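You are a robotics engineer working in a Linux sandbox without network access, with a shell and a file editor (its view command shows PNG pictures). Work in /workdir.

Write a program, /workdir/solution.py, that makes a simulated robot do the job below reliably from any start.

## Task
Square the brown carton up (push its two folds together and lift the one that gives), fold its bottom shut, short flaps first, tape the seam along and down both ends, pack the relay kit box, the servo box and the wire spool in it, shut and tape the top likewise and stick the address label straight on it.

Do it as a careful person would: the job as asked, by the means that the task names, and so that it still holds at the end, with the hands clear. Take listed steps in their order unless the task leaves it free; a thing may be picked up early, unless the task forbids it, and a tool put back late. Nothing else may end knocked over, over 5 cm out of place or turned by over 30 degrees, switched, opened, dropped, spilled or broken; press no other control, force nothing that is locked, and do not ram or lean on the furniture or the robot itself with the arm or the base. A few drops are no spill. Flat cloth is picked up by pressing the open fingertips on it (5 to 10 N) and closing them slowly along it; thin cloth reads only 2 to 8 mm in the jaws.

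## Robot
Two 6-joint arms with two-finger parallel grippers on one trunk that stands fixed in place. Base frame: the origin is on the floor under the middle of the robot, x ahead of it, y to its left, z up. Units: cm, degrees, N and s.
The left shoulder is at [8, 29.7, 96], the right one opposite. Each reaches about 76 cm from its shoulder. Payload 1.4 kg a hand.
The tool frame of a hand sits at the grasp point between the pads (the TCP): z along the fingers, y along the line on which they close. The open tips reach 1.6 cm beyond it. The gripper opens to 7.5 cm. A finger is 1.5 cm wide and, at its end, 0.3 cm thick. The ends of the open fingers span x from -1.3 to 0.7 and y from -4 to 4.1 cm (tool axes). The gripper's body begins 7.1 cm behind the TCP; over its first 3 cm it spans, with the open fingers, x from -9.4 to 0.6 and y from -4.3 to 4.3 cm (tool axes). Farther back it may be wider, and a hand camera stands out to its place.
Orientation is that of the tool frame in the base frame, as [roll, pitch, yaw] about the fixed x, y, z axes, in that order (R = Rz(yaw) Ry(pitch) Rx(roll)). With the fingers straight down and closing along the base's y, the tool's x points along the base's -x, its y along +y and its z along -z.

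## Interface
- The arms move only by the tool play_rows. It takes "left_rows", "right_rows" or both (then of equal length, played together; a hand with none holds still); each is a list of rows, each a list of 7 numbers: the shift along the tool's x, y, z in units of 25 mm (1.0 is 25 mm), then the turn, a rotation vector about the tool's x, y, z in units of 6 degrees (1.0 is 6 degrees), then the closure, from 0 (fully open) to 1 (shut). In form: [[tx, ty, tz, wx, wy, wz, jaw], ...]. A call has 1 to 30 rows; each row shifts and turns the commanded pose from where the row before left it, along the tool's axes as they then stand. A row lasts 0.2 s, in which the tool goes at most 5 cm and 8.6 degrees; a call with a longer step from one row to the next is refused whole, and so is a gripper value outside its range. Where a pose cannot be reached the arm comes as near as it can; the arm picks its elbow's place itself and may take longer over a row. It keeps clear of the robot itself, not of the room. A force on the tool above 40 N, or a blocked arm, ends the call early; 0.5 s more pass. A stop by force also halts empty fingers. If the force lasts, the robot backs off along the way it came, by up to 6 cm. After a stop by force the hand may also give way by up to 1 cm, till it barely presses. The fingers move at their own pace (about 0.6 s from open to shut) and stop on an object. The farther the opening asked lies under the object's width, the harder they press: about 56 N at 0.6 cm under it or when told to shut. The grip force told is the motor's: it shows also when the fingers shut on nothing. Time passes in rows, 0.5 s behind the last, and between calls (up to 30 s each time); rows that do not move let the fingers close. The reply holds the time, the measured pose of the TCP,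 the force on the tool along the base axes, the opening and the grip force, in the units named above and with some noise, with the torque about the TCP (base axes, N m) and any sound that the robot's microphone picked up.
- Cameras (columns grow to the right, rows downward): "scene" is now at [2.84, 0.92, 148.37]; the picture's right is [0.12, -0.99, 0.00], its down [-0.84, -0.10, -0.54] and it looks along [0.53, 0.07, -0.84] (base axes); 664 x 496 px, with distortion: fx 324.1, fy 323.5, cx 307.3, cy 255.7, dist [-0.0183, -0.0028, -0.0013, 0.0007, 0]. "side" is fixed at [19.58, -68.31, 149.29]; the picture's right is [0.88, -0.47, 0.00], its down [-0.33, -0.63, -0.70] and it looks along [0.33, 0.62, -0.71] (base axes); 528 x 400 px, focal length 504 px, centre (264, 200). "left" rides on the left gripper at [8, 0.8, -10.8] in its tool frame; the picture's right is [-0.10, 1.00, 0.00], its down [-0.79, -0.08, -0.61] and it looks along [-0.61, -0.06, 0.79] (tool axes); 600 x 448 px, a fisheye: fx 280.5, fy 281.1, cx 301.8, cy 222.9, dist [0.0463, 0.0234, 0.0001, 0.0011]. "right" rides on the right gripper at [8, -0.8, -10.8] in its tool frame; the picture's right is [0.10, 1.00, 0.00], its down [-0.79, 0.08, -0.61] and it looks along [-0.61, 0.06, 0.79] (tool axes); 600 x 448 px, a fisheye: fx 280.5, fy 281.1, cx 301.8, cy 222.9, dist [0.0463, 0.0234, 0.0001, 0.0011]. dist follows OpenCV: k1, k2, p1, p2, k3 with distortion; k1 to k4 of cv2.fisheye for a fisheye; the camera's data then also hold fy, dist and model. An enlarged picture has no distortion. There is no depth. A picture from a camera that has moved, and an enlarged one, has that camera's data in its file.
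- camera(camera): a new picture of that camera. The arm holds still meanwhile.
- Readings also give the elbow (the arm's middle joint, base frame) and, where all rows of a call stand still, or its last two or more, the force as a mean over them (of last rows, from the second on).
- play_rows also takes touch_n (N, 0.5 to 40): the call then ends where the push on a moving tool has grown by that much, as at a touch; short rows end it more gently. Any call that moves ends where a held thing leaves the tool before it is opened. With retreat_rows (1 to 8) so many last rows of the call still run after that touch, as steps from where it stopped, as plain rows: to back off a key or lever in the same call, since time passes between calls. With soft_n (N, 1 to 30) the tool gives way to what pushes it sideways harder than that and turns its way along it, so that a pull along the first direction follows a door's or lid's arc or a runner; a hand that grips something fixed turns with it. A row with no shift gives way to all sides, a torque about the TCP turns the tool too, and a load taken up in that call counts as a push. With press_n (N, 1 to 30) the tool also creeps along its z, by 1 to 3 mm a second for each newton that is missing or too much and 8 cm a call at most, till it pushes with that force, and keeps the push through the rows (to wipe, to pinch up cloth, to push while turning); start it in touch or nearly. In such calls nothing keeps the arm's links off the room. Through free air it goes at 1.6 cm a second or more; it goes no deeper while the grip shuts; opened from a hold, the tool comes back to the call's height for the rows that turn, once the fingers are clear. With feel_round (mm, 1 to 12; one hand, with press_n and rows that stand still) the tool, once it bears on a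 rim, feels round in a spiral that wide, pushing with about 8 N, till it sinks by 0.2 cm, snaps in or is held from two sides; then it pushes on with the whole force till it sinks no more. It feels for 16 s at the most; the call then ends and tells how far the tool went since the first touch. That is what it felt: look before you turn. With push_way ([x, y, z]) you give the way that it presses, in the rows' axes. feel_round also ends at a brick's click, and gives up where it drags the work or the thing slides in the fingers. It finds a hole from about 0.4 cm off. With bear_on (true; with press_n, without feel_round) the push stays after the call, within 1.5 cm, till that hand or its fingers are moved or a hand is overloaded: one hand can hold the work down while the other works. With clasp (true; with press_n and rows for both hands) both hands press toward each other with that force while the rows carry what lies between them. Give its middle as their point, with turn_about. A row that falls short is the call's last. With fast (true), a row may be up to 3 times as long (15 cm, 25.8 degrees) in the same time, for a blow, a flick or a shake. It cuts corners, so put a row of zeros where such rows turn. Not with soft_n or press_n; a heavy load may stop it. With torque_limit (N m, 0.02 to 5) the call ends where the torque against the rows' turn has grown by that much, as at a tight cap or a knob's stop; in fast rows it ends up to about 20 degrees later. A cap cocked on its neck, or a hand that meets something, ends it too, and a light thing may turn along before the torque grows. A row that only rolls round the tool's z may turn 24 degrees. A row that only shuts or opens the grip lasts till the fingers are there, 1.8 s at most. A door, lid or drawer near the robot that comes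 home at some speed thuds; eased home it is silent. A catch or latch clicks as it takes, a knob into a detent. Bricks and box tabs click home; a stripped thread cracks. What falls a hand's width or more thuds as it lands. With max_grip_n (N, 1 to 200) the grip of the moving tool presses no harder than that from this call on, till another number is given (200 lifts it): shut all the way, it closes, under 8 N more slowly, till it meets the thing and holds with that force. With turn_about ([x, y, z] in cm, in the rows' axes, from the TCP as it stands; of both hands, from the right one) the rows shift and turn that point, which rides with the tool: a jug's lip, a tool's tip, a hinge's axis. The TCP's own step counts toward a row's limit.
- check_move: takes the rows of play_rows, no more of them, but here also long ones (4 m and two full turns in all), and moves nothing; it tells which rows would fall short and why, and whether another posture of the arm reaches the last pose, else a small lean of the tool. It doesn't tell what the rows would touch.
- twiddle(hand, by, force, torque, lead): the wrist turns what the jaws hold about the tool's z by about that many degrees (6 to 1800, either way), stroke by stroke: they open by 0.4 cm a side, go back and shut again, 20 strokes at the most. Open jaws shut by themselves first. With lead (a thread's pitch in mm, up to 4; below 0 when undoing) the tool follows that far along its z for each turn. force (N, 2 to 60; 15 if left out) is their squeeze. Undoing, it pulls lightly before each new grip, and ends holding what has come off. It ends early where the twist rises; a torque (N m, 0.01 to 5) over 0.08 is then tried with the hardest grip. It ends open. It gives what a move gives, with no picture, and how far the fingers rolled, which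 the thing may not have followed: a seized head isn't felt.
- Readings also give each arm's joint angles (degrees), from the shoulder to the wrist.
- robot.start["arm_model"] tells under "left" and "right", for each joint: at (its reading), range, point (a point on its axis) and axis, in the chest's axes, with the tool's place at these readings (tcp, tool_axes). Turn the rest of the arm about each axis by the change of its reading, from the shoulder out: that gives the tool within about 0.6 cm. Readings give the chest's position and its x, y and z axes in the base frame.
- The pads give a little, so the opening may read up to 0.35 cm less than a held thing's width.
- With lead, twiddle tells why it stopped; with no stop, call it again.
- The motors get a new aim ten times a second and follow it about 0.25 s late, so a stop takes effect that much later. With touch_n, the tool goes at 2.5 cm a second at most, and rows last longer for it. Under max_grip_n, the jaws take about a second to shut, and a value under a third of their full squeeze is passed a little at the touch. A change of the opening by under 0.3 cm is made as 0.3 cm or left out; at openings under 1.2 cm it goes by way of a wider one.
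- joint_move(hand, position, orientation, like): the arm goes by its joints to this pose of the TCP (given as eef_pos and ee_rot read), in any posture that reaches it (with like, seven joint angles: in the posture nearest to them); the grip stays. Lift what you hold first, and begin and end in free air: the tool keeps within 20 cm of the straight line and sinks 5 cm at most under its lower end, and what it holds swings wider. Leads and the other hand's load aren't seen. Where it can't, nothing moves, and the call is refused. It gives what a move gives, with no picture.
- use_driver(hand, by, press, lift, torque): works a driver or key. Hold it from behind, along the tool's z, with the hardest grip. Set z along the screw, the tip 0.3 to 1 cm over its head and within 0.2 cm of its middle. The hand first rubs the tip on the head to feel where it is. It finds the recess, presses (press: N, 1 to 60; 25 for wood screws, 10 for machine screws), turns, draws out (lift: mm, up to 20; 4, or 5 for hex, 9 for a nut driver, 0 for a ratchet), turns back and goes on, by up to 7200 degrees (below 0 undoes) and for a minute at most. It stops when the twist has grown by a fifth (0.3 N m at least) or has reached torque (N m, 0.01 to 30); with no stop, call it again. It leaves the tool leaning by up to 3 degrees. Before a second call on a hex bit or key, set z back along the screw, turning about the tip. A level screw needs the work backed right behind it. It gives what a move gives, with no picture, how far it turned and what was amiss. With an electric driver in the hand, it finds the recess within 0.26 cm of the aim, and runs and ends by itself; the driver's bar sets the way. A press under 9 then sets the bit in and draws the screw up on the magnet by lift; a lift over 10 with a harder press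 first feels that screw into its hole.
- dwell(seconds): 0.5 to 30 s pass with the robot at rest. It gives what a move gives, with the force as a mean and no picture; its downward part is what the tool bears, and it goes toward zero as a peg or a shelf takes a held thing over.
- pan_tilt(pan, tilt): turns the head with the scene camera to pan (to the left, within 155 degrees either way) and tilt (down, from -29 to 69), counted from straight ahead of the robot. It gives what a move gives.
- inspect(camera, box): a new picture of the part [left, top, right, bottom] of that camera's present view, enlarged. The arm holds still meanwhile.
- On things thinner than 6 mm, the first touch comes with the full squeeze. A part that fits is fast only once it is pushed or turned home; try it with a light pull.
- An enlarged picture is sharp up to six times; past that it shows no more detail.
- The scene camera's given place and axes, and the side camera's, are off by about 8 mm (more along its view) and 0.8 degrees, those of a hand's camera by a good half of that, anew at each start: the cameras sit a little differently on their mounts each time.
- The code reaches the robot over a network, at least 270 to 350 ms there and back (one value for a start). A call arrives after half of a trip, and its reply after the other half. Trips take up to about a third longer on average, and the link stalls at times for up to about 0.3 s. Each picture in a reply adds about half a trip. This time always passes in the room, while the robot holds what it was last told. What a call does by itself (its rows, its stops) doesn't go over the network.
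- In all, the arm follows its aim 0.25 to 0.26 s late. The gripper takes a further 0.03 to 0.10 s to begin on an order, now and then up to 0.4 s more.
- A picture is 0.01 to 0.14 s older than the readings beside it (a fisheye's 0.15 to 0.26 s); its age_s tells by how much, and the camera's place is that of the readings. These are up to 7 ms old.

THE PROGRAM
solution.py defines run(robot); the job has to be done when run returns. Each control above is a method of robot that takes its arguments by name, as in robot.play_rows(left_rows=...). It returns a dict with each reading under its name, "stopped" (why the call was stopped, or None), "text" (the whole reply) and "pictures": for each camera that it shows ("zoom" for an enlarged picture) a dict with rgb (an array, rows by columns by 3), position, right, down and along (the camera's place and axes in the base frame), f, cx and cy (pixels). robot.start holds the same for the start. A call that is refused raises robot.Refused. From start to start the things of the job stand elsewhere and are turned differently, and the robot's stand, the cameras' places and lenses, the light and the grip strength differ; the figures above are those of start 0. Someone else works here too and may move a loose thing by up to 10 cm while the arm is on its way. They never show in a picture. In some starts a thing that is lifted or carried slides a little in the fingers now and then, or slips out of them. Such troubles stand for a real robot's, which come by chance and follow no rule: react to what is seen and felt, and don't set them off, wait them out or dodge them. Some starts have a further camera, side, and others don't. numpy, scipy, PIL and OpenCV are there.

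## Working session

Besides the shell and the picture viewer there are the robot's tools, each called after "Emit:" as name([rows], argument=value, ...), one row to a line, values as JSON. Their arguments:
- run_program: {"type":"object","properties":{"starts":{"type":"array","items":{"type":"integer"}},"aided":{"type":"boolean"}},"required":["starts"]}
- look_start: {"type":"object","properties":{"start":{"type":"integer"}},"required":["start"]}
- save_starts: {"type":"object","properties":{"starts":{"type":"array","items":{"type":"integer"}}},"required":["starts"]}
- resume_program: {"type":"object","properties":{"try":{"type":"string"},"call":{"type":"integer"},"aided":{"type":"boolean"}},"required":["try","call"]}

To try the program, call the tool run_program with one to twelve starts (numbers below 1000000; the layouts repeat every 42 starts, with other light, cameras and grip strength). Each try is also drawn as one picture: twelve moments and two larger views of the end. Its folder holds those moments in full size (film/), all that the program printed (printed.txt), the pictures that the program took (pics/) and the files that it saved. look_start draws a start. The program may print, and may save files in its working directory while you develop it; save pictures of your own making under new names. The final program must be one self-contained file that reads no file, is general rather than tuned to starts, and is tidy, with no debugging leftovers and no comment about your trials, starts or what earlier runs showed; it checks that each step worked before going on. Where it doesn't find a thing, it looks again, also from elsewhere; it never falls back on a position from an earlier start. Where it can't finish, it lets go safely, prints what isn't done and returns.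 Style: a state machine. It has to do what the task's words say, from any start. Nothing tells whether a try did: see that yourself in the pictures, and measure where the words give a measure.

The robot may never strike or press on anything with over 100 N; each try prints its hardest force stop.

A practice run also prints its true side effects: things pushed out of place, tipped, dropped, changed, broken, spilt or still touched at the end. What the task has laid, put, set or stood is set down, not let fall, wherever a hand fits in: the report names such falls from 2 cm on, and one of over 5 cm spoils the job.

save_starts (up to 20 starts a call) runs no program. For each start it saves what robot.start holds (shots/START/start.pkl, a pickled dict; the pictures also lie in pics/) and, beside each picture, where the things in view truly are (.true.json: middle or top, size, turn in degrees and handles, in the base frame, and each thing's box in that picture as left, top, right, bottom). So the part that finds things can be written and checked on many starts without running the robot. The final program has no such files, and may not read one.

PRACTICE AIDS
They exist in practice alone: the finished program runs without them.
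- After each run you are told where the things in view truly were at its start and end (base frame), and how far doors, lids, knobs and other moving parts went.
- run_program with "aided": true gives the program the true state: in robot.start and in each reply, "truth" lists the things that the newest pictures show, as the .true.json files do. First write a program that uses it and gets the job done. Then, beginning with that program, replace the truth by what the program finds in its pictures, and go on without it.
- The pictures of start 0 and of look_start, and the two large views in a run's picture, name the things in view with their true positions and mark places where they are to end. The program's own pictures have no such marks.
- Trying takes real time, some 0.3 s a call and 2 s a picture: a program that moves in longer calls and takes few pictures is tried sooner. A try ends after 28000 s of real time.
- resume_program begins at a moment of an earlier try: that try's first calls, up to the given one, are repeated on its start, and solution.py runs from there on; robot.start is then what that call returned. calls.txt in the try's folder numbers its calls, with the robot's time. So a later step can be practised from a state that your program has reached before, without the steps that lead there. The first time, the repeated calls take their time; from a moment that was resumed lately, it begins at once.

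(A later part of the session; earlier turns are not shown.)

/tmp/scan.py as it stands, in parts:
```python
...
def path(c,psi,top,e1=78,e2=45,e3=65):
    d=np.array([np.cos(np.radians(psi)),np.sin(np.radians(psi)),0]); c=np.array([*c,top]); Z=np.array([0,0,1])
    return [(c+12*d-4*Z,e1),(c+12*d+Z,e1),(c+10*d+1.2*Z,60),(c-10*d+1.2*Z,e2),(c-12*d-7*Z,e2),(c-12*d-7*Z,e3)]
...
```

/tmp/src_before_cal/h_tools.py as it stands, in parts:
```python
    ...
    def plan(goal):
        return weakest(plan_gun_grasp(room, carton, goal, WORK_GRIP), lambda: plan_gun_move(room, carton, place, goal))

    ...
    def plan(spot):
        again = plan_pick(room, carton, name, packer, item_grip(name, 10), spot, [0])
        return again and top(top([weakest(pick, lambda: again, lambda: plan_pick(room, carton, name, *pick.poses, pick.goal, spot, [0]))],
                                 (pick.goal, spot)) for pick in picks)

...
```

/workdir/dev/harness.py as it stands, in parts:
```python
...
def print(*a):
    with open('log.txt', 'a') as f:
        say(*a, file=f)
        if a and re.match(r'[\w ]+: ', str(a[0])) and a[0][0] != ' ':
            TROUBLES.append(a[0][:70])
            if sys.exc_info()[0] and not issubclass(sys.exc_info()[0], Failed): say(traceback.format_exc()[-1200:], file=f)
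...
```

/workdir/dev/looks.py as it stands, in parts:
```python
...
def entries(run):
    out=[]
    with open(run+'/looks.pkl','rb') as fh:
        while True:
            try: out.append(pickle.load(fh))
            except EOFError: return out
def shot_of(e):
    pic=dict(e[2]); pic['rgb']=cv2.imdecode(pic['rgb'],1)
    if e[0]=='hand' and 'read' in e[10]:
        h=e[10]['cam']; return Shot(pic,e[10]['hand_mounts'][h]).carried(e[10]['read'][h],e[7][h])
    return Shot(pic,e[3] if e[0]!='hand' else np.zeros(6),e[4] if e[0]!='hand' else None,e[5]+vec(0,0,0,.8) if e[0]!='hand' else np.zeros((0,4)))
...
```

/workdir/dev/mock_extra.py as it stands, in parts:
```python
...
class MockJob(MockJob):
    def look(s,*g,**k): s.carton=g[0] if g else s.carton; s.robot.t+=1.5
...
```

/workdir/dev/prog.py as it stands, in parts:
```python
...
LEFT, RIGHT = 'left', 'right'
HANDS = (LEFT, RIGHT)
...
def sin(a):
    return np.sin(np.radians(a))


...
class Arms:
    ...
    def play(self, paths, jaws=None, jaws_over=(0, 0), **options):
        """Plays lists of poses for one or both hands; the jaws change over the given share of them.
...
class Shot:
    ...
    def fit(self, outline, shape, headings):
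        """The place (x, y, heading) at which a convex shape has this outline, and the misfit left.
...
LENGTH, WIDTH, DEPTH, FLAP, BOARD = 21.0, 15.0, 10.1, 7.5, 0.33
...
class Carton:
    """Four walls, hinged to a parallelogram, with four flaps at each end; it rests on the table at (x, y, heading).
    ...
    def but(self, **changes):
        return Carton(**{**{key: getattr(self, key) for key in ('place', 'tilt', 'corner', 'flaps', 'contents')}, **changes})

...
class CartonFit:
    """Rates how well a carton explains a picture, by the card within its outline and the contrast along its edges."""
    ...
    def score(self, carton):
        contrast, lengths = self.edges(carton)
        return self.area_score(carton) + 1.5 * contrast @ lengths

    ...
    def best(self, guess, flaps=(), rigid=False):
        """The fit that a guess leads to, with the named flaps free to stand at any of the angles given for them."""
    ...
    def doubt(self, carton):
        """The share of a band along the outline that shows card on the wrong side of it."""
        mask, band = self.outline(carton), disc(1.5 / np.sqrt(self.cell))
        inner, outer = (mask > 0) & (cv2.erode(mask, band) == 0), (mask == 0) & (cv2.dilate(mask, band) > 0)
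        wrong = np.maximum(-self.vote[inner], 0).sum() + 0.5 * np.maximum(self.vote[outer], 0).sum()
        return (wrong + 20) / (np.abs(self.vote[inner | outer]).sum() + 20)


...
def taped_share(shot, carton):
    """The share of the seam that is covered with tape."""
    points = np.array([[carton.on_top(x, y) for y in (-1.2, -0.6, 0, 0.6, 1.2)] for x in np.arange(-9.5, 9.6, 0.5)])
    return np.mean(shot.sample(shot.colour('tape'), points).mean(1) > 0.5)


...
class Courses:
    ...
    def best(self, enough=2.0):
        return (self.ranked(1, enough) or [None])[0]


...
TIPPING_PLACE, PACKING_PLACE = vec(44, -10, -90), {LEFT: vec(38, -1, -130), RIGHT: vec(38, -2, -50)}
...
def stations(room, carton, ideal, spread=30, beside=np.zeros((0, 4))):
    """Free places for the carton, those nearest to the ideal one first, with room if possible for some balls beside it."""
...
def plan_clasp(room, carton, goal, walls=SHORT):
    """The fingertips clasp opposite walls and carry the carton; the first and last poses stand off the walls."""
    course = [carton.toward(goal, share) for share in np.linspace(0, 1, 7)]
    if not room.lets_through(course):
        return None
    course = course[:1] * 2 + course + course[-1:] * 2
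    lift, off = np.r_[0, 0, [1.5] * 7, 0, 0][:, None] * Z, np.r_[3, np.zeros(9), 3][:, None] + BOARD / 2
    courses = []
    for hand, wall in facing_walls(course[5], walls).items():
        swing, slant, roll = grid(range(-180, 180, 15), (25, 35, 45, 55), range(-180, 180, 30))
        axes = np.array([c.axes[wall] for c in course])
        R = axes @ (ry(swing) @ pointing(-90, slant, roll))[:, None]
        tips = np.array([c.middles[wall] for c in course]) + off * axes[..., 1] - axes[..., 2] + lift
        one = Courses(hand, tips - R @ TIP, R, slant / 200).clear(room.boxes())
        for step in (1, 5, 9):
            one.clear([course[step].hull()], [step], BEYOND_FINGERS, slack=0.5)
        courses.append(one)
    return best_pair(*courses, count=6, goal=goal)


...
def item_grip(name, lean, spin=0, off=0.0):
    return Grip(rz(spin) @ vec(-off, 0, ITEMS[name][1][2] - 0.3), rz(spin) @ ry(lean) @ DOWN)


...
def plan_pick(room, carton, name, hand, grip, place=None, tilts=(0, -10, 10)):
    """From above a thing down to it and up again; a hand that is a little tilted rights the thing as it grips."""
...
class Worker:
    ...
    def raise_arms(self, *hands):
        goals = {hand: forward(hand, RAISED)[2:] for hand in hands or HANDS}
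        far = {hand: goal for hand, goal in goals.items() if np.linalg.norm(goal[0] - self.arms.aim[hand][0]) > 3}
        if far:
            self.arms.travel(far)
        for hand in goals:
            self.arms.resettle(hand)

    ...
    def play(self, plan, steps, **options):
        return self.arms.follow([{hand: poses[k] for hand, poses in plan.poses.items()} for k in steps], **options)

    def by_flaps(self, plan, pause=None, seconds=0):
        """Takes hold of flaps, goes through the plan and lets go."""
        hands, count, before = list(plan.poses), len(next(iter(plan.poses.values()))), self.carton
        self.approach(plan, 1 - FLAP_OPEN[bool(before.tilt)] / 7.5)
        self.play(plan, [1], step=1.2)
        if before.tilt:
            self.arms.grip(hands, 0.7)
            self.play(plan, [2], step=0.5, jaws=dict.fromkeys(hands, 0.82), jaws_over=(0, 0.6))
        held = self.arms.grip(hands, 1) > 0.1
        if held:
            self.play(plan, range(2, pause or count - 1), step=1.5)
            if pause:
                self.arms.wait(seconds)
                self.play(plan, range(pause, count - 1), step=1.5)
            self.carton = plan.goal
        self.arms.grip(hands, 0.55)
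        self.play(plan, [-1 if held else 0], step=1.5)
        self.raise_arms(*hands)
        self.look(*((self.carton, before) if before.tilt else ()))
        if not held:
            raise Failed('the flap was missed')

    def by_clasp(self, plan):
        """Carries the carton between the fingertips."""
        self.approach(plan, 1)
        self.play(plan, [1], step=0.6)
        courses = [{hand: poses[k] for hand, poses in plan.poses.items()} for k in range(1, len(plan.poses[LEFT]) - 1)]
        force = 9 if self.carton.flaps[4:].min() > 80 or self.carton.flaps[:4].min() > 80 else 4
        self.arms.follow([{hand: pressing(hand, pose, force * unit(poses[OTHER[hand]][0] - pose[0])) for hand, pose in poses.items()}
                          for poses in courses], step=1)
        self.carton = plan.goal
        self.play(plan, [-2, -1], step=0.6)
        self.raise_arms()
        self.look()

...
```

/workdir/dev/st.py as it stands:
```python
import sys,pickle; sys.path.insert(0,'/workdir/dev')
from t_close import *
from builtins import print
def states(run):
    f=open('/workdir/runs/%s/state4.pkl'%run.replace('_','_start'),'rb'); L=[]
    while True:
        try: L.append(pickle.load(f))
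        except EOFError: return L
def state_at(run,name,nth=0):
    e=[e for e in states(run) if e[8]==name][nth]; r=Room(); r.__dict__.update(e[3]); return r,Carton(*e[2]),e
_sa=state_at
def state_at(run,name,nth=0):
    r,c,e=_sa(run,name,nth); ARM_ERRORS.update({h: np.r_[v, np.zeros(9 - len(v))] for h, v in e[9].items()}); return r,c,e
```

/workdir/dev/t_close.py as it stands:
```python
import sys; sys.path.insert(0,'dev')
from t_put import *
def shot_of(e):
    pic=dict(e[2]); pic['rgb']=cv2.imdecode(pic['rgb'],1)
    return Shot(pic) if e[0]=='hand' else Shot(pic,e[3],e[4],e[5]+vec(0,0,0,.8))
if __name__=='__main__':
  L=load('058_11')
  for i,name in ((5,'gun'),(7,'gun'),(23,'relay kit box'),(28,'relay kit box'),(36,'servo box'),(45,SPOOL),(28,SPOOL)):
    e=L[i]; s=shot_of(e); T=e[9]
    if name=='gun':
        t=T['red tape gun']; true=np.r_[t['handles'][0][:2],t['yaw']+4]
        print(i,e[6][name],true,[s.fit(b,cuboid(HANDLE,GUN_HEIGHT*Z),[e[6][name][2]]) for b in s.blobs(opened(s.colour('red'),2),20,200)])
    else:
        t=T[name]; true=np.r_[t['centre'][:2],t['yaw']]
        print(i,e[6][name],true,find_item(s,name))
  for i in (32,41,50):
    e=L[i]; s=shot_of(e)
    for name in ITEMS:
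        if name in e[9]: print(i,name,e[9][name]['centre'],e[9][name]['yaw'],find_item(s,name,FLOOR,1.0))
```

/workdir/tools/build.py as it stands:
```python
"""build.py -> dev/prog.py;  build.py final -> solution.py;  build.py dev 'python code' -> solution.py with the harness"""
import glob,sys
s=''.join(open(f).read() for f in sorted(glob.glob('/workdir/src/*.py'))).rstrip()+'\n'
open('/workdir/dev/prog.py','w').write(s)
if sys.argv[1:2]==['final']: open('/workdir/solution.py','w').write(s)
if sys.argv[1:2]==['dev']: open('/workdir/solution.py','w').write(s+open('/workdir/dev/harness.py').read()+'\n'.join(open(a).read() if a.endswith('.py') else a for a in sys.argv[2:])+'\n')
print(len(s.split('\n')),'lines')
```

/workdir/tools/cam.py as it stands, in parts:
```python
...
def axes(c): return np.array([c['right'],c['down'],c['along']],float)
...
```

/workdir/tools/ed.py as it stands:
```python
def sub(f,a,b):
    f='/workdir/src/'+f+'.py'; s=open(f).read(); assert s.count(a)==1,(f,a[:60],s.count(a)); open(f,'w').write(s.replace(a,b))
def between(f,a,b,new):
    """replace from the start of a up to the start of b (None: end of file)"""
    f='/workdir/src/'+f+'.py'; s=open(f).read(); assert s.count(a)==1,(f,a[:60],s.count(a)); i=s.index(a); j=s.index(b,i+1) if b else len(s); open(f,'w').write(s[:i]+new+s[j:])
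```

```bash
cd /workdir && cat > dev/t_tip.py <<'EOF'
import sys,glob; sys.path.insert(0,'/workdir/dev')
from looks import *
for run in sorted(glob.glob('/workdir/runs/07[12]_start*')):
    E=entries(run); idx=[k for k,e in enumerate(E) if e[1]=='turn_over' and e[0]=='zoom' and e[8][1]==-90]
    if not idx: continue
    k=idx[0]; e=E[k]; goal=Carton(*e[8]); before=goal.but(tilt=0); shot=shot_of(e); fit=CartonFit(shot,goal.centre)
    a,b=fit.best(goal),fit.best(before)
    print(run[-11:],'lying %.0f d%.2f tape %.2f | standing %.0f d%.2f tape %.2f'%(fit.score(a),fit.doubt(a),taped_share(shot,a),fit.score(b),fit.doubt(b),taped_share(shot,b)),a.place-goal.place,b.place-goal.place)
EOF
python3 tools/build.py; python3 dev/t_tip.py
```

```text
2563 lines
071_start19 lying 581 d0.09 tape 0.00 | standing 537 d0.11 tape 0.00 [1.  0.1 2.1] [-3.7  0.2  1.5]
071_start40 lying 599 d0.10 tape 0.00 | standing 540 d0.14 tape 0.00 [ 0.5 -0.1  0.9] [-4.1  0.   0.9]
/071_start7 lying 586 d0.08 tape 0.00 | standing 534 d0.11 tape 0.00 [0.6 0.1 0. ] [-4.   0.5 -0.6]
072_start16 lying 661 d0.08 tape 0.00 | standing 597 d0.12 tape 0.00 [0.1 0.1 1.5] [-4.3  0.1  0.9]
072_start17 lying 647 d0.09 tape 0.00 | standing 591 d0.12 tape 0.00 [0.2 0.  0. ] [-4.4  0.4 -0.6]
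072_start21 lying 539 d0.12 tape 0.23 | standing 571 d0.08 tape 1.00 [ 5.  -1.3 -0.6] [ 0.7 -0.1  2.7]
072_start23 lying 515 d0.17 tape 0.00 | standing 579 d0.07 tape 1.00 [4.4 1.2 3.9] [-0.3 -0.3  3.6]
072_start25 lying 688 d0.07 tape 0.00 | standing 616 d0.11 tape 0.00 [ 0.4  0.1 -0.9] [-4.2  0.3 -0.9]
072_start30 lying 677 d0.08 tape 0.00 | standing 606 d0.11 tape 0.00 [ 0.1 -0.   0.6] [-4.3  0.3  0.3]
072_start32 lying 587 d0.09 tape 0.00 | standing 533 d0.12 tape 0.00 [0.1 0.1 0. ] [-4.5  0.2  0.6]
072_start33 lying 600 d0.08 tape 0.00 | standing 547 d0.11 tape 0.00 [ 0.  -0.  -2.1] [-4.5  0.4 -2.1]
072_start34 lying 601 d0.10 tape 0.00 | standing 634 d0.07 tape 1.00 [ 4.3 -0.2 -1.5] [-0.3 -0.1 -0.6]
072_start35 lying 620 d0.10 tape 0.00 | standing 570 d0.13 tape 0.00 [-0.1 -0.3  0. ] [-4.6  0.1 -1.5]
072_start37 lying 654 d0.09 tape 0.00 | standing 587 d0.12 tape 0.00 [-0.6  0.3 -2.4] [-5.1  0.8 -3. ]
072_start40 lying 604 d0.08 tape 0.00 | standing 542 d0.13 tape 0.00 [ 0.2  0.3 -1.5] [-4.2  0.6 -0.9]
```

```bash
cd /workdir && PYTHONPATH=tools python3 - <<'EOF'
from ed import *
sub('h_plans','''    """The fingertips clasp opposite walls and carry the carton; the first and last poses stand off the walls."""''',
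'''    """The fingertips clasp opposite walls and carry the carton; the first and last poses stand off the walls.

    To tip it they hold it near the wall that comes to the top, so that it also turns if it swings between them."""''')
sub('h_plans','''    lift, off = np.r_[0, 0, [1.5] * 7, 0, 0][:, None] * Z, np.r_[3, np.zeros(9), 3][:, None] + BOARD / 2
''','''    lift, off = np.r_[0, 0, [2.5 if goal.tilt else 1.5] * 7, 0, 0][:, None] * Z, np.r_[3, np.zeros(9), 3][:, None] + BOARD / 2
    aside = 3 * sin(goal.tilt) * np.array([c.R[:, 1] for c in course])
''')
sub('h_plans','''off * axes[..., 1] - axes[..., 2] + lift''','''off * axes[..., 1] - axes[..., 2] + aside + lift''')
sub('j_worker','''        self.carton = plan.goal
        self.play(plan, [-2, -1], step=0.6)
        self.raise_arms()
        self.look()
''','''        before, self.carton = self.carton, plan.goal
        self.play(plan, [-2, -1], step=0.6)
        self.raise_arms()
        self.look(plan.goal, before)
''')
sub('j_worker','''        force = 9 if self.carton.flaps[4:].min() > 80 or self.carton.flaps[:4].min() > 80 else 4
''','''        force = 9 if self.carton.flaps[4:].min() > 80 or self.carton.flaps[:4].min() > 80 else 4
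''')
EOF
grep -v "^  see\|^  bring\|^  close" runs/072_start25/log.txt | tail -22 | cut -c1-200; for s in 32 21 16 25 33; do grep -H STOP runs/072_start$s/log.txt | cut -c1-150; done; cat src/h_tools.py
```

```text
tape @238 t=623
  aside 0.0 True
  aside 0.3 True
turn_over @296 t=771 ('rip', 17) ('snap', 1)
stand_up @312 t=828
  STOP@317 stopped in row 8 (right hand): the held thing left the tool; the commanded pose is now the measured one
pick @325 t=869
shift @330 t=875
shift: there is no room to work on the carton
pick @351 t=1012
shift @356 t=1023
shift: there is no room to work on the carton
pick @377 t=1159
shift @382 t=1167
shift: there is no room to work on the carton
pick @403 t=1303
shift @408 t=1310
shift: there is no room to work on the carton
pick @429 t=1445
shift @434 t=1453
Not done: the step "shift" and those after it.
end None @439 t=1461 real=2899 cpu=1184
runs/072_start32/log.txt:  STOP@71 stopped in row 7 (left hand): the force on the tool passed its limit at 40 N (the readings are from after the 
runs/072_start32/log.txt:  STOP@72 stopped in row 2 (left hand): the force on the tool passed its limit at 52 N (the readings are from after the 
runs/072_start32/log.txt:  STOP@77 stopped in row 4 (left hand): the force on the tool passed its limit at 56 N (the readings are from after the 
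runs/072_start32/log.txt:  STOP@413 stopped in row 1 (left hand): the held thing left the tool; the commanded pose is now the measured one
runs/072_start21/log.txt:  STOP@231 stopped in row 1 (left hand): the held thing left the tool; the commanded pose is now the measured one
runs/072_start21/log.txt:  STOP@453 stopped in row 4 (right hand): the force on the tool passed its limit at 50 N (the readings are from after the
runs/072_start16/log.txt:  STOP@71 stopped in row 2 (left hand): the force on the tool passed its limit at 46 N (the readings are from after the 
runs/072_start16/log.txt:  STOP@104 stopped in row 1 (left hand): the held thing left the tool; the commanded pose is now the measured one
runs/072_start16/log.txt:  STOP@106 stopped in row 8 (left hand): the held thing left the tool; the commanded pose is now the measured one
runs/072_start16/log.txt:  STOP@277 stopped in row 9 (right hand): the held thing left the tool; the commanded pose is now the measured one
runs/072_start16/log.txt:  STOP@425 stopped in row 4 (right hand): the held thing left the tool; the commanded pose is now the measured one
runs/072_start25/log.txt:  STOP@74 stopped in row 4 (right hand): the force on the tool passed its limit at 40 N (the readings are from after the
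runs/072_start25/log.txt:  STOP@101 stopped in row 3 (right hand): the held thing left the tool; the commanded pose is now the measured one
runs/072_start25/log.txt:  STOP@103 stopped in row 7 (right hand): the held thing left the tool; the commanded pose is now the measured one
runs/072_start25/log.txt:  STOP@137 stopped in row 1 (right hand): the held thing left the tool; the commanded pose is now the measured one
runs/072_start25/log.txt:  STOP@216 stopped in row 4 (right hand): the held thing left the tool; the commanded pose is now the measured one
runs/072_start25/log.txt:  STOP@317 stopped in row 8 (right hand): the held thing left the tool; the commanded pose is now the measured one
runs/072_start33/log.txt:  STOP@78 stopped in row 4 (right hand): the force on the tool passed its limit at 40 N (the readings are from after the
runs/072_start33/log.txt:  STOP@156 stopped in row 1 (left hand): the held thing left the tool; the commanded pose is now the measured one
runs/072_start33/log.txt:  STOP@454 stopped in row 1 (left hand): the held thing left the tool; the commanded pose is now the measured one
# ---------------------------------------------------------------- planning the work with the gun, the goods and the label

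Grip = namedtuple('Grip', 'at R')                       # the tool's pose in the axes of the thing that it holds
WORK_GRIP = Grip(vec(4.0, 0, -0.2), pointing(180, 110))
ROLLER, GUN_MIDDLE, GUN_WEIGHT = vec(23.2, -4.57, 0), vec(12.1, 0.7, 0), 4.2
GUN_BALLS = np.array([(x, 0, 0, 2) for x in (-4.5, -1.5)] + [(12.9 + 3 * cos(a), 1.45 + 3 * sin(a), 0, 2.9) for a in range(0, 360, 60)]
                     + [(19.4, -2.4, 0, 2.6), (23.2, -4.6, 1.5, 1.3), (23.2, -4.6, -1.5, 1.3)])
FAR_WALL, FIRST_STRETCH, NEAR_WALL, CUTTING = 92, 78, 27, 56        # how steeply the gun points down
TAPE_DOWN = 4.8                                         # how far the roller runs down each end
GUN_COURSE = [(15.5, 5, FAR_WALL), (15.5, -TAPE_DOWN, FAR_WALL), (12, -TAPE_DOWN, FAR_WALL), (12, 1.2, FAR_WALL),
              (3, 1.2, FIRST_STRETCH), (-2, 1.2, 52), (-7, 1.2, NEAR_WALL), (-14, 0, NEAR_WALL),
              (-12, -TAPE_DOWN - 1, NEAR_WALL), (-12, -TAPE_DOWN - 1, CUTTING), (-16, -1, CUTTING), (-16, 6, CUTTING)]
SLOTS = {'relay kit box': vec(5.5, 4.2), 'servo box': vec(1.2, -4.3), SPOOL: vec(-2.9, 4.1)}
LET_GO, GRASP_X = 0.9, 3.0
LABEL_BITE, LABEL_SIDE = 1.7, 2.6
LABEL_BALLS = np.array([(x, y, z, 2.5) for y in (-2, 2) for x, z in ((0, 4), (1, 7), (3, 10))])
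LAYING = [(-1.8, 10, 22), (-1.8, 6, 22), (-3, 4, 24), (-3.7, 2, 26), (-3.95, 0.3, 28), (-3.95, 0.9, 28), (-8, 1.5, 28), (-14, 7, 28)]
PINNING = [(4, 5)] * 4 + [(4, 4), (4, 0.3), (4, 0.3), (1, 0.3)]


def in_tool(grip, points):
    """Points or balls of a held thing in the tool's axes."""
    return np.concatenate([(points[..., :3] - grip.at) @ grip.R, points[..., 3:]], -1)


def gun_grasp(place, grip, lift=0.0):
    return placed(grip.at + (GUN_HEIGHT + lift) * Z, place), rz(place[2]) @ grip.R


def backed(pose, distance):
    return pose[0] - distance * pose[1][..., 2], pose[1]


def laden(pose, grip, share=1.0):
    """The pose to command while the right hand bears a share of the gun's weight."""
    return pressing(RIGHT, pose, share * GUN_WEIGHT * Z, in_tool(grip, GUN_MIDDLE))


def one_course(hand, poses, cost=0.0, opening=0.0, load=()):
    return Courses(hand, np.array([[p for p, _ in poses]]), np.array([[R for _, R in poses]]), cost, opening, load)


def plan_gun_grasp(room, carton, place, grip):
    grasp = gun_grasp(place, grip)
    poses = [backed(grasp, 7), grasp, gun_grasp(place, grip, 7)]
    return one_course(RIGHT, poses, opening=6).clear(room.boxes('gun') + [carton.hull()], part=BEYOND_FINGERS).best()


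def gun_gap(place, boxes, lift=0.0):
    return gap(np.c_[placed(GUN_BALLS[:, :3] + (GUN_HEIGHT + lift) * Z, place), GUN_BALLS[:, 3]], boxes)


def plan_gun_move(room, carton, place, goal):
    """The right hand takes the lying gun, with its camera toward the tail, and lays it down elsewhere."""
    goal = vec(*goal[:2], place[2] + wrap(goal[2] - place[2]))
    boxes, plans = room.boxes('gun')[1:] + [carton.hull()], []
    way = np.linspace(place, goal, 5)
    gaps = [gun_gap(spot, boxes, 3) for spot in way]
    if min(gaps) < min(gaps[0], gaps[-1], 1) - 0.7:
        return None
    for pitch in (90, 80, 70, 60, 50):
        grip = Grip(vec(2.6, 0, -0.3), pointing(0, pitch))
        ends = gun_grasp(place, grip), gun_grasp(goal, grip)
        poses = [backed(ends[0], 7), ends[0], *[gun_grasp(spot, grip, 3) for spot in way], ends[1], backed(ends[1], 7)]
        plans.append(top([one_course(RIGHT, poses, (90 - pitch) / 80, 6).clear(boxes, part=BEYOND_FINGERS).best()], grip))
    return top(plans)


def plan_gun_parking(room, carton):
    """Where the gun is to lie: out of the carton's way, and so that the hand can take it the way it is used."""
    place = room.places['gun']
    x, y, angle = grid((5, 0, -5, -10, -15), (10, 5, 0, -5, -10, -15), range(-110, 111, 10))
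    rolls, turned = placed(ROLL, place) + np.c_[x, y, 0 * x] @ rz(room.edge[2]).T, rz(place[2] + angle)
    balls = rolls[:, None] + (GUN_BALLS[:, :3] - ROLL) @ np.swapaxes(turned, 1, 2)
    crowding = np.maximum(34 - np.linalg.norm(balls[..., :2] - TAPING_PLACE[:2], axis=-1).min(-1), 0)
    order = np.argsort(4 * np.hypot(x, y) + np.abs(angle) / 2 + 10 * crowding)
    goals = [np.r_[(rolls[k] - turned[k] @ ROLL)[:2], place[2] + angle[k]] for k in order if room.on_table(rolls[k]) > 7]

    def plan(goal):
        clear = gun_gap(goal, room.boxes('gun')[1:] + [carton.hull()]) > 1.5
        return clear and weakest(plan_gun_grasp(room, carton, goal, WORK_GRIP), lambda: plan_gun_move(room, carton, place, goal))

    return first_good(goals, plan, 1.8, 500)[0]


def gun_pose(carton, x, y, z, steepness):
    """The tool's pose with the gun's roller at a point counted from the middle of the carton's top."""
    R = carton.R @ ry(steepness) @ rx(90) @ WORK_GRIP.R
    return carton.on_top(x, y, z) - R @ in_tool(WORK_GRIP, ROLLER), R


def plan_tape(room, carton):
    """The gun's course over the seam; the left hand first straddles the seam, then holds the carton at its side."""
    shut, boxes = carton.folded(WALLS, 90), room.boxes('gun')
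    gun = one_course(RIGHT, [gun_pose(shut, x, 0, z, e) for x, z, e in GUN_COURSE], 0, 2.2, in_tool(WORK_GRIP, GUN_BALLS))
    gun = gun.clear(boxes).best()
    if not gun:
        return None
    x, yaw, pitch = grid((-6.3, -7), range(15, 46, 5), range(25, 61, 5))
    R = (shut.R @ pointing(-yaw, pitch))[:, None]
    tips = shut.on_top(0, 0) + x[:, None, None] * shut.R[:, 0] + vec(7, 3, 0.3)[:, None] * Z
    straddle = Courses(LEFT, tips - R @ TIP, R, yaw / 150 + np.abs(pitch - 35) / 100, 7.5)
    straddle.clear(carton.folded(LONG, 50).panels([4, 6]), [0], BEYOND_FINGERS, slack=0.5)
    x, yaw, pitch, roll = grid((-6, -3, 0), range(40, 91, 10), range(20, 51, 5), range(-60, 1, 20))
    R = (shut.R @ pointing(-yaw, pitch, roll))[:, None]
    tips = shut.on_top(0, 6) + x[:, None, None] * shut.R[:, 0] + vec(3, 0.3)[:, None] * Z
    aside = Courses(LEFT, tips - R @ TIP, R, np.abs(pitch - 35) / 100)
    holds = []
    for courses, others in ((straddle, gun.balls[:5]), (aside, gun.balls[4:])):
        plans = courses.clear(boxes + [shut.hull()], part=BEYOND_FINGERS).ranked(40)
        apart = [ball_gap(plan.balls[-1], others).min() for plan in plans]
        holds.append(top(plan._replace(score=min(plan.score, room)) for plan, room in zip(plans, apart) if room > 0))
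    if all(holds):
        return Plan(min(gun.score, *[hold.score for hold in holds]), {LEFT: holds[0].poses[LEFT] + holds[1].poses[LEFT], **gun.poses})


def item_balls(name):
    half = ITEMS[name][1]
    if name == SPOOL:
        return np.array([(1.1 * cos(a), 1.1 * sin(a), 0, 1.6) for a in range(0, 360, 60)])
    return np.c_[CUBE[::2] * (half - half[2]) * vec(1, 1, 0), [half[2]] * 4]


def packed_boxes(carton):
    return [Box(carton.at(*place, FLOOR - DEPTH / 2 + ITEMS[name][1][2]), ITEMS[name][1], carton.R)
            for name, place in carton.contents.items()]


def item_grip(name, lean, spin=0, off=0.0):
    return Grip(rz(spin) @ vec(-off, 0, ITEMS[name][1][2] - 0.3), rz(spin) @ ry(lean) @ DOWN)


def grip_width(name, grip):
    return 2 * np.abs(grip.R[:, 1]) @ ITEMS[name][1]


def plan_pick(room, carton, name, hand, grip, place=None, tilts=(0, -10, 10)):
    """From above a thing down to it and up again; a hand that is a little tilted rights the thing as it grips."""
    place = room.places[name] if place is None else place
    yaw, tilt = grid(range(0, 360, 15) if name == SPOOL else place[2] + vec(0, 180), tilts)
    R = (rz(yaw) @ grip.R @ rx(tilt))[:, None]
    p = placed((ITEMS[name][1][2] + vec(0, 0, 5, 0)[:, None]) * Z, place) + (rz(yaw) @ grip.at)[:, None]
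    p -= vec(5, 0, 0, 2.5)[:, None] * R[..., 2]
    boxes = room.boxes(name) + (carton.panels() if carton else [])
    courses = Courses(hand, p, R, np.abs(tilt) / 15, 7.5)
    return courses.clear(boxes[1:], weight=1.5).clear(boxes[:1], part=BEYOND_FINGERS).best()


def slots_for(carton, name):
    """The places on the floor that are kept for a thing; the first thing packed settles which way round they lie."""
    first = next(iter(ITEMS))
    if name == first:
        return SLOTS[name] * np.array([(1, 1), (-1, 1)])
    slot = SLOTS[name] * np.where(carton.contents[first] < 0, -1, 1)
    return slot * np.array([(1, 1), (1 if name == SPOOL else -1, 1)])


def plan_put(room, carton, name, hand, grip):
    """From above the carton down to a slot on its floor.

    The hand leans back, so that its camera passes the flaps, and tilts off the wall, which its finger may nudge."""
    half = ITEMS[name][1]
    which, tilt, nod, drop, ahead = (a[:, None] for a in grid((0, 1), (14, 21, 28), (0, 7, 14), (0, 0.5), (-0.8, 0, 0.8)))
    x, y = np.moveaxis(slots_for(carton, name)[which.astype(int)], -1, 0)
    turned = carton.R @ rx(np.sign(y) * tilt) @ rz(90 + 90 * np.sign(x)) @ ry(nod)
    low = vec(DEPTH + FLAP + 2, 15, 12, 9, 5, FLOOR) + drop * vec(0, 0, 0, 0, 0, 1) - DEPTH / 2
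    local = np.stack([x + np.sign(x) * ahead * vec(1, 1, 1, 0.6, 0, 0), y - np.sign(y) * vec(1.9, 1.9, 1.9, 1.9, 1.1, 0.6),
                      low + np.abs(turned[..., 2, :]) @ half], -1)
    cost = nod / 60 + drop / 4 + np.abs(tilt - 18) / 40 + np.abs(ahead) / 20
    courses = Courses(hand, carton.centre + local @ carton.R.T + turned @ grip.at, turned @ grip.R,
                      cost[:, 0], 2 * half[1] + LET_GO, in_tool(grip, item_balls(name)))
    sides, ends = carton.panels([0, 2, 4, 6], 6), carton.panels([1, 3, 5, 7], 6)
    courses.clear(sides + ends, slice(4)).clear(ends, slice(4, 6), slack=0.5)
    courses.clear(sides, slice(4, 6), BEYOND_FINGERS).clear(sides, slice(4, 6), slack=1.2)
    return courses.clear(packed_boxes(carton), [5], weight=2, slack=0.2).clear(room.boxes(name)[1:]).best(1.5)


def packing_picks(room, carton, name, hand):
    """The picks whose grips may do for packing; their goals are those grips."""
    grips = [item_grip(name, lean, 0, GRASP_X - abs(SLOTS[name][0])) for lean in (20, 15, 10, 5, 0)]
    picks = [top([plan_pick(room, carton, name, hand, grip)], grip) for grip in grips]
    return [pick for pick in picks if pick and pick.score > 0.6]


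def plan_item(room, carton, name, hand):
    """The pick whose grip suits the putting down best."""
    return top(weakest(pick, lambda: plan_put(room, carton, name, hand, pick.goal)) for pick in packing_picks(room, carton, name, hand))


def plan_shift(room, carton, name, packer):
    """Takes a thing by any grip to a spot where it lies better for packing; the goal is that grip and that spot."""
    grips = [item_grip(name, lean, spin) for lean in range(-50, 31, 10) for spin in ((0, 90) if name == 'servo box' else (0,))]
    picks = [top([plan_pick(room, carton, name, hand, grip)], grip) for hand in HANDS for grip in grips]
    picks = sorted(filter(None, picks), key=lambda pick: grip_width(name, pick.goal) / 2 - pick.score - pick.goal.R[2, 0])[:4]
    radius, bearing, yaw = grid(range(26, 46, 4), range(-100, 101, 8), (90, 60, 120, 30, 150, 0))
    spots = np.c_[shoulder_base(packer)[:2] + radius[:, None] * rz(bearing)[:, :2, 0], bearing + yaw]
    balls = np.c_[spots[:, :2], TABLE + 2 + 0 * yaw, 5 + 0 * yaw]
    station = stations(room, carton, PACKING_PLACE[packer])[0]
    free = np.minimum(gap(balls[:, None], room.boxes(name)[1:] + [carton.hull(), station.hull(), PLATE]), room.on_table(balls[:, :3]) - 4)
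    cost = np.abs(radius - 35) / 4 + np.abs(yaw - 90) / 40 - np.minimum(free, 6)
    cost += np.linalg.norm(spots[:, :2] - room.places[name][:2], axis=1) / 10

    def plan(spot):
        again = plan_pick(room, station, name, packer, item_grip(name, 10), spot, [0])
        return again and top(top([weakest(pick, lambda: again, lambda: plan_pick(room, carton, name, *pick.poses, pick.goal, spot, [0]))],
                                 (pick.goal, spot)) for pick in picks)

    return picks and first_good([spots[k] for k in np.argsort(cost) if free[k] > 0.5], plan, min(1.2, picks[0].score), 150)[1]


def plan_peel(room, carton, twist):
    """The left hand takes the label by its free end and lifts it off the feeder."""
    place, pitch = room.places['label'], vec(22, 27, 32, 17)
    R = (pointing(place[2], pitch) @ twist)[:, None]
    way = np.array([(-5.5, 0, 1.5), (-2.7, 0, 0), (0, 0, 0), (-1, 0, 1), (-4, 0, 4), (-7, 0, 9)])
    tips = placed(way + vec(LABEL_BITE - LABEL[0], 0, FEED_HEIGHT - 0.2), place)
    courses = Courses(LEFT, tips - R @ TIP, R, np.abs(pitch - 22) / 30, 5)
    return courses.clear(room.boxes() + [carton.hull()], part=BEYOND_FINGERS).clear(room.solids('label')[:1], part=FINGERS).best()


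def plan_stick(room, carton, twist):
    """The left hand lays the label along the carton's top, where the right fingertip pins it."""
    boxes, plans = room.boxes() + [carton.hull()], []
    yaw, pitch = grid(range(-30, 121, 15), range(35, 81, 15))
    R = pointing(yaw, pitch)[:, None]
    for y in (LABEL_SIDE, -LABEL_SIDE):
        lay = one_course(LEFT, [tip_at(carton.on_top(x, y, z), carton.R @ pointing(0, slope) @ twist) for x, z, slope in LAYING], 0, 1.2)
        tips = np.array([carton.on_top(x, y, z) for x, z in PINNING])
        pin = Courses(RIGHT, tips - R @ TIP, R, (80 - pitch) / 200)
        plans.append(best_pair(*[courses.clear(boxes, part=BEYOND_FINGERS) for courses in (lay, pin)], 12))
    return top(plans)


def plan_label(room, carton):
    """The peeling whose grip suits the sticking best; the goal is how the hand is turned on the label."""
    plans = []
    for swing, roll in zip(*grid((0, 20, -20, 35, -35, 50, -50), (90, -90))):
        twist, cost = rz(roll) @ ry(swing), abs(swing) / 35
        if not plans or 2 - cost > top(plans).score:
            plan = weakest(plan_peel(room, carton, twist), lambda: plan_stick(room, carton, twist))
            plans += [plan._replace(score=plan.score - cost, goal=twist)] if plan else []
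    return top(plans)
```

```bash
cd /workdir && grep -A14 "^pick @325" runs/072_start25/log.txt | cut -c1-200; cat > /tmp/t25.py <<'EOF'
import sys; sys.path.insert(0,'/workdir/dev')
from st import *
r,c,e=state_at('072_25','shift',0)
print({k:v for k,v in r.places.items()}, r.edge, e[1]['packer'], c.place)
import time
name='relay kit box'
for hand in HANDS:
    for lean in range(-50,31,10):
        g=item_grip(name,lean,0); p=plan_pick(r,c,name,hand,g); p2=plan_pick(r,None,name,hand,g)
        print(hand,lean,p and round(p.score,1),p2 and round(p2.score,1))
print([s.place for s in stations(r,c,PACKING_PLACE[LEFT])[:6]])
EOF
python3 tools/build.py; python3 /tmp/t25.py; python3 dev/looks.py 072_25 | tr ' ' '\n' | grep -E "shift|pick" | head -20 | tr '\n' ' '
```

```text
pick @325 t=869
shift @330 t=875
  see [  40.9   -6.2 -110.6] t0 c92 f[ 1  6 -6  0 90 90 90 90] off [-0.1 -0.2  0.9]
  see [  41.4   -6.3 -120.8] t0 c92 f[ 1  2 -6  0 90 90 90 90] off [ 0.4 -0.3  1.5]
shift: there is no room to work on the carton
pick @351 t=1012
shift @356 t=1023
shift: there is no room to work on the carton
pick @377 t=1159
shift @382 t=1167
shift: there is no room to work on the carton
pick @403 t=1303
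shift @408 t=1310
  see [  41.2   -5.8 -131.6] t0 c92 f[ 1  0 -7  0 90 90 90 90] off [0.2 0.2 1.5]
shift: there is no room to work on the carton
2566 lines
{'label': array([60.6, 17.5,  1. ]), 'relay kit box': array([51.3, 14.7, 97.5]), 'servo box': array([35.5, 14.5, 28.2]), 'wire spool': array([ 40.4,  26.8, 105. ]), 'wall': array([29.6, 43.6,  0.8]), 'leaflet': array([ 73.3, -14.3,   0.8]), 'gun': array([ 46.5, -61.2,  49.3])} [30.2  0.4  0.8] left [ 43.4 -11.8 -93. ]
left -50 None None
left -40 None None
left -30 None None
left -20 None None
left -10 None None
left 0 None None
left 10 None None
left 20 None None
left 30 None None
right -50 None None
right -40 None None
right -30 None None
right -20 None None
right -10 None None
right 0 None None
right 10 None None
right 20 None None
right 30 None None
[array([  41.,   -3., -131.]), array([  41.,   -6., -133.]), array([  44.,   -6., -133.]), array([  44.,   -9., -135.]), array([  41.,   -9., -135.]), array([  41.,   -6., -123.])]
63:pick@328W 64:pick@329 65:shift@333W 66:shift@334 67:shift@341 68:shift@343 69:shift@350 70:pick@352 71:pick@354W 72:pick@355 73:shift@359W 74:shift@360 75:shift@367 76:shift@369 77:shift@376 78:pick@378 79:pick@380W 80:pick@381 81:shift@385W 82:shift@386 
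```

```bash
cd /workdir && python3 dev/looks.py 072_25:0,4,63,64 2; ls runs/072_start25/ runs/072_start25/film | head -40; grep -n "ITEMS\s*=" -A4 src/*.py | head
```

```text
runs/072_start25/:
calls.txt
film
film.png
log.txt
looks.pkl
pics
printed.txt
solution.py
sq.txt
state4.pkl
tape.txt
text.txt

runs/072_start25/film:
00_0s.png
01_35s.png
02_95s.png
03_172s.png
04_284s.png
05_505s.png
06_635s.png
07_788s.png
08_964s.png
09_1165s.png
10_1347s.png
11_1465s.png
src/e_things.py:3:ITEMS = {'relay kit box': ('blue', vec(4.1, 2.6, 1.5)), 'servo box': ('yellow', vec(3.2, 2.3, 1.7)),
src/e_things.py-4-         'wire spool': ('red', vec(2.6, 2.6, 1.6))}     # colour and half sizes
src/e_things.py-5-SPOOL = 'wire spool'
src/e_things.py-6-LABEL = vec(5.7, 3.8, 0)
src/e_things.py-7-FEED_HEIGHT = 7.5
```

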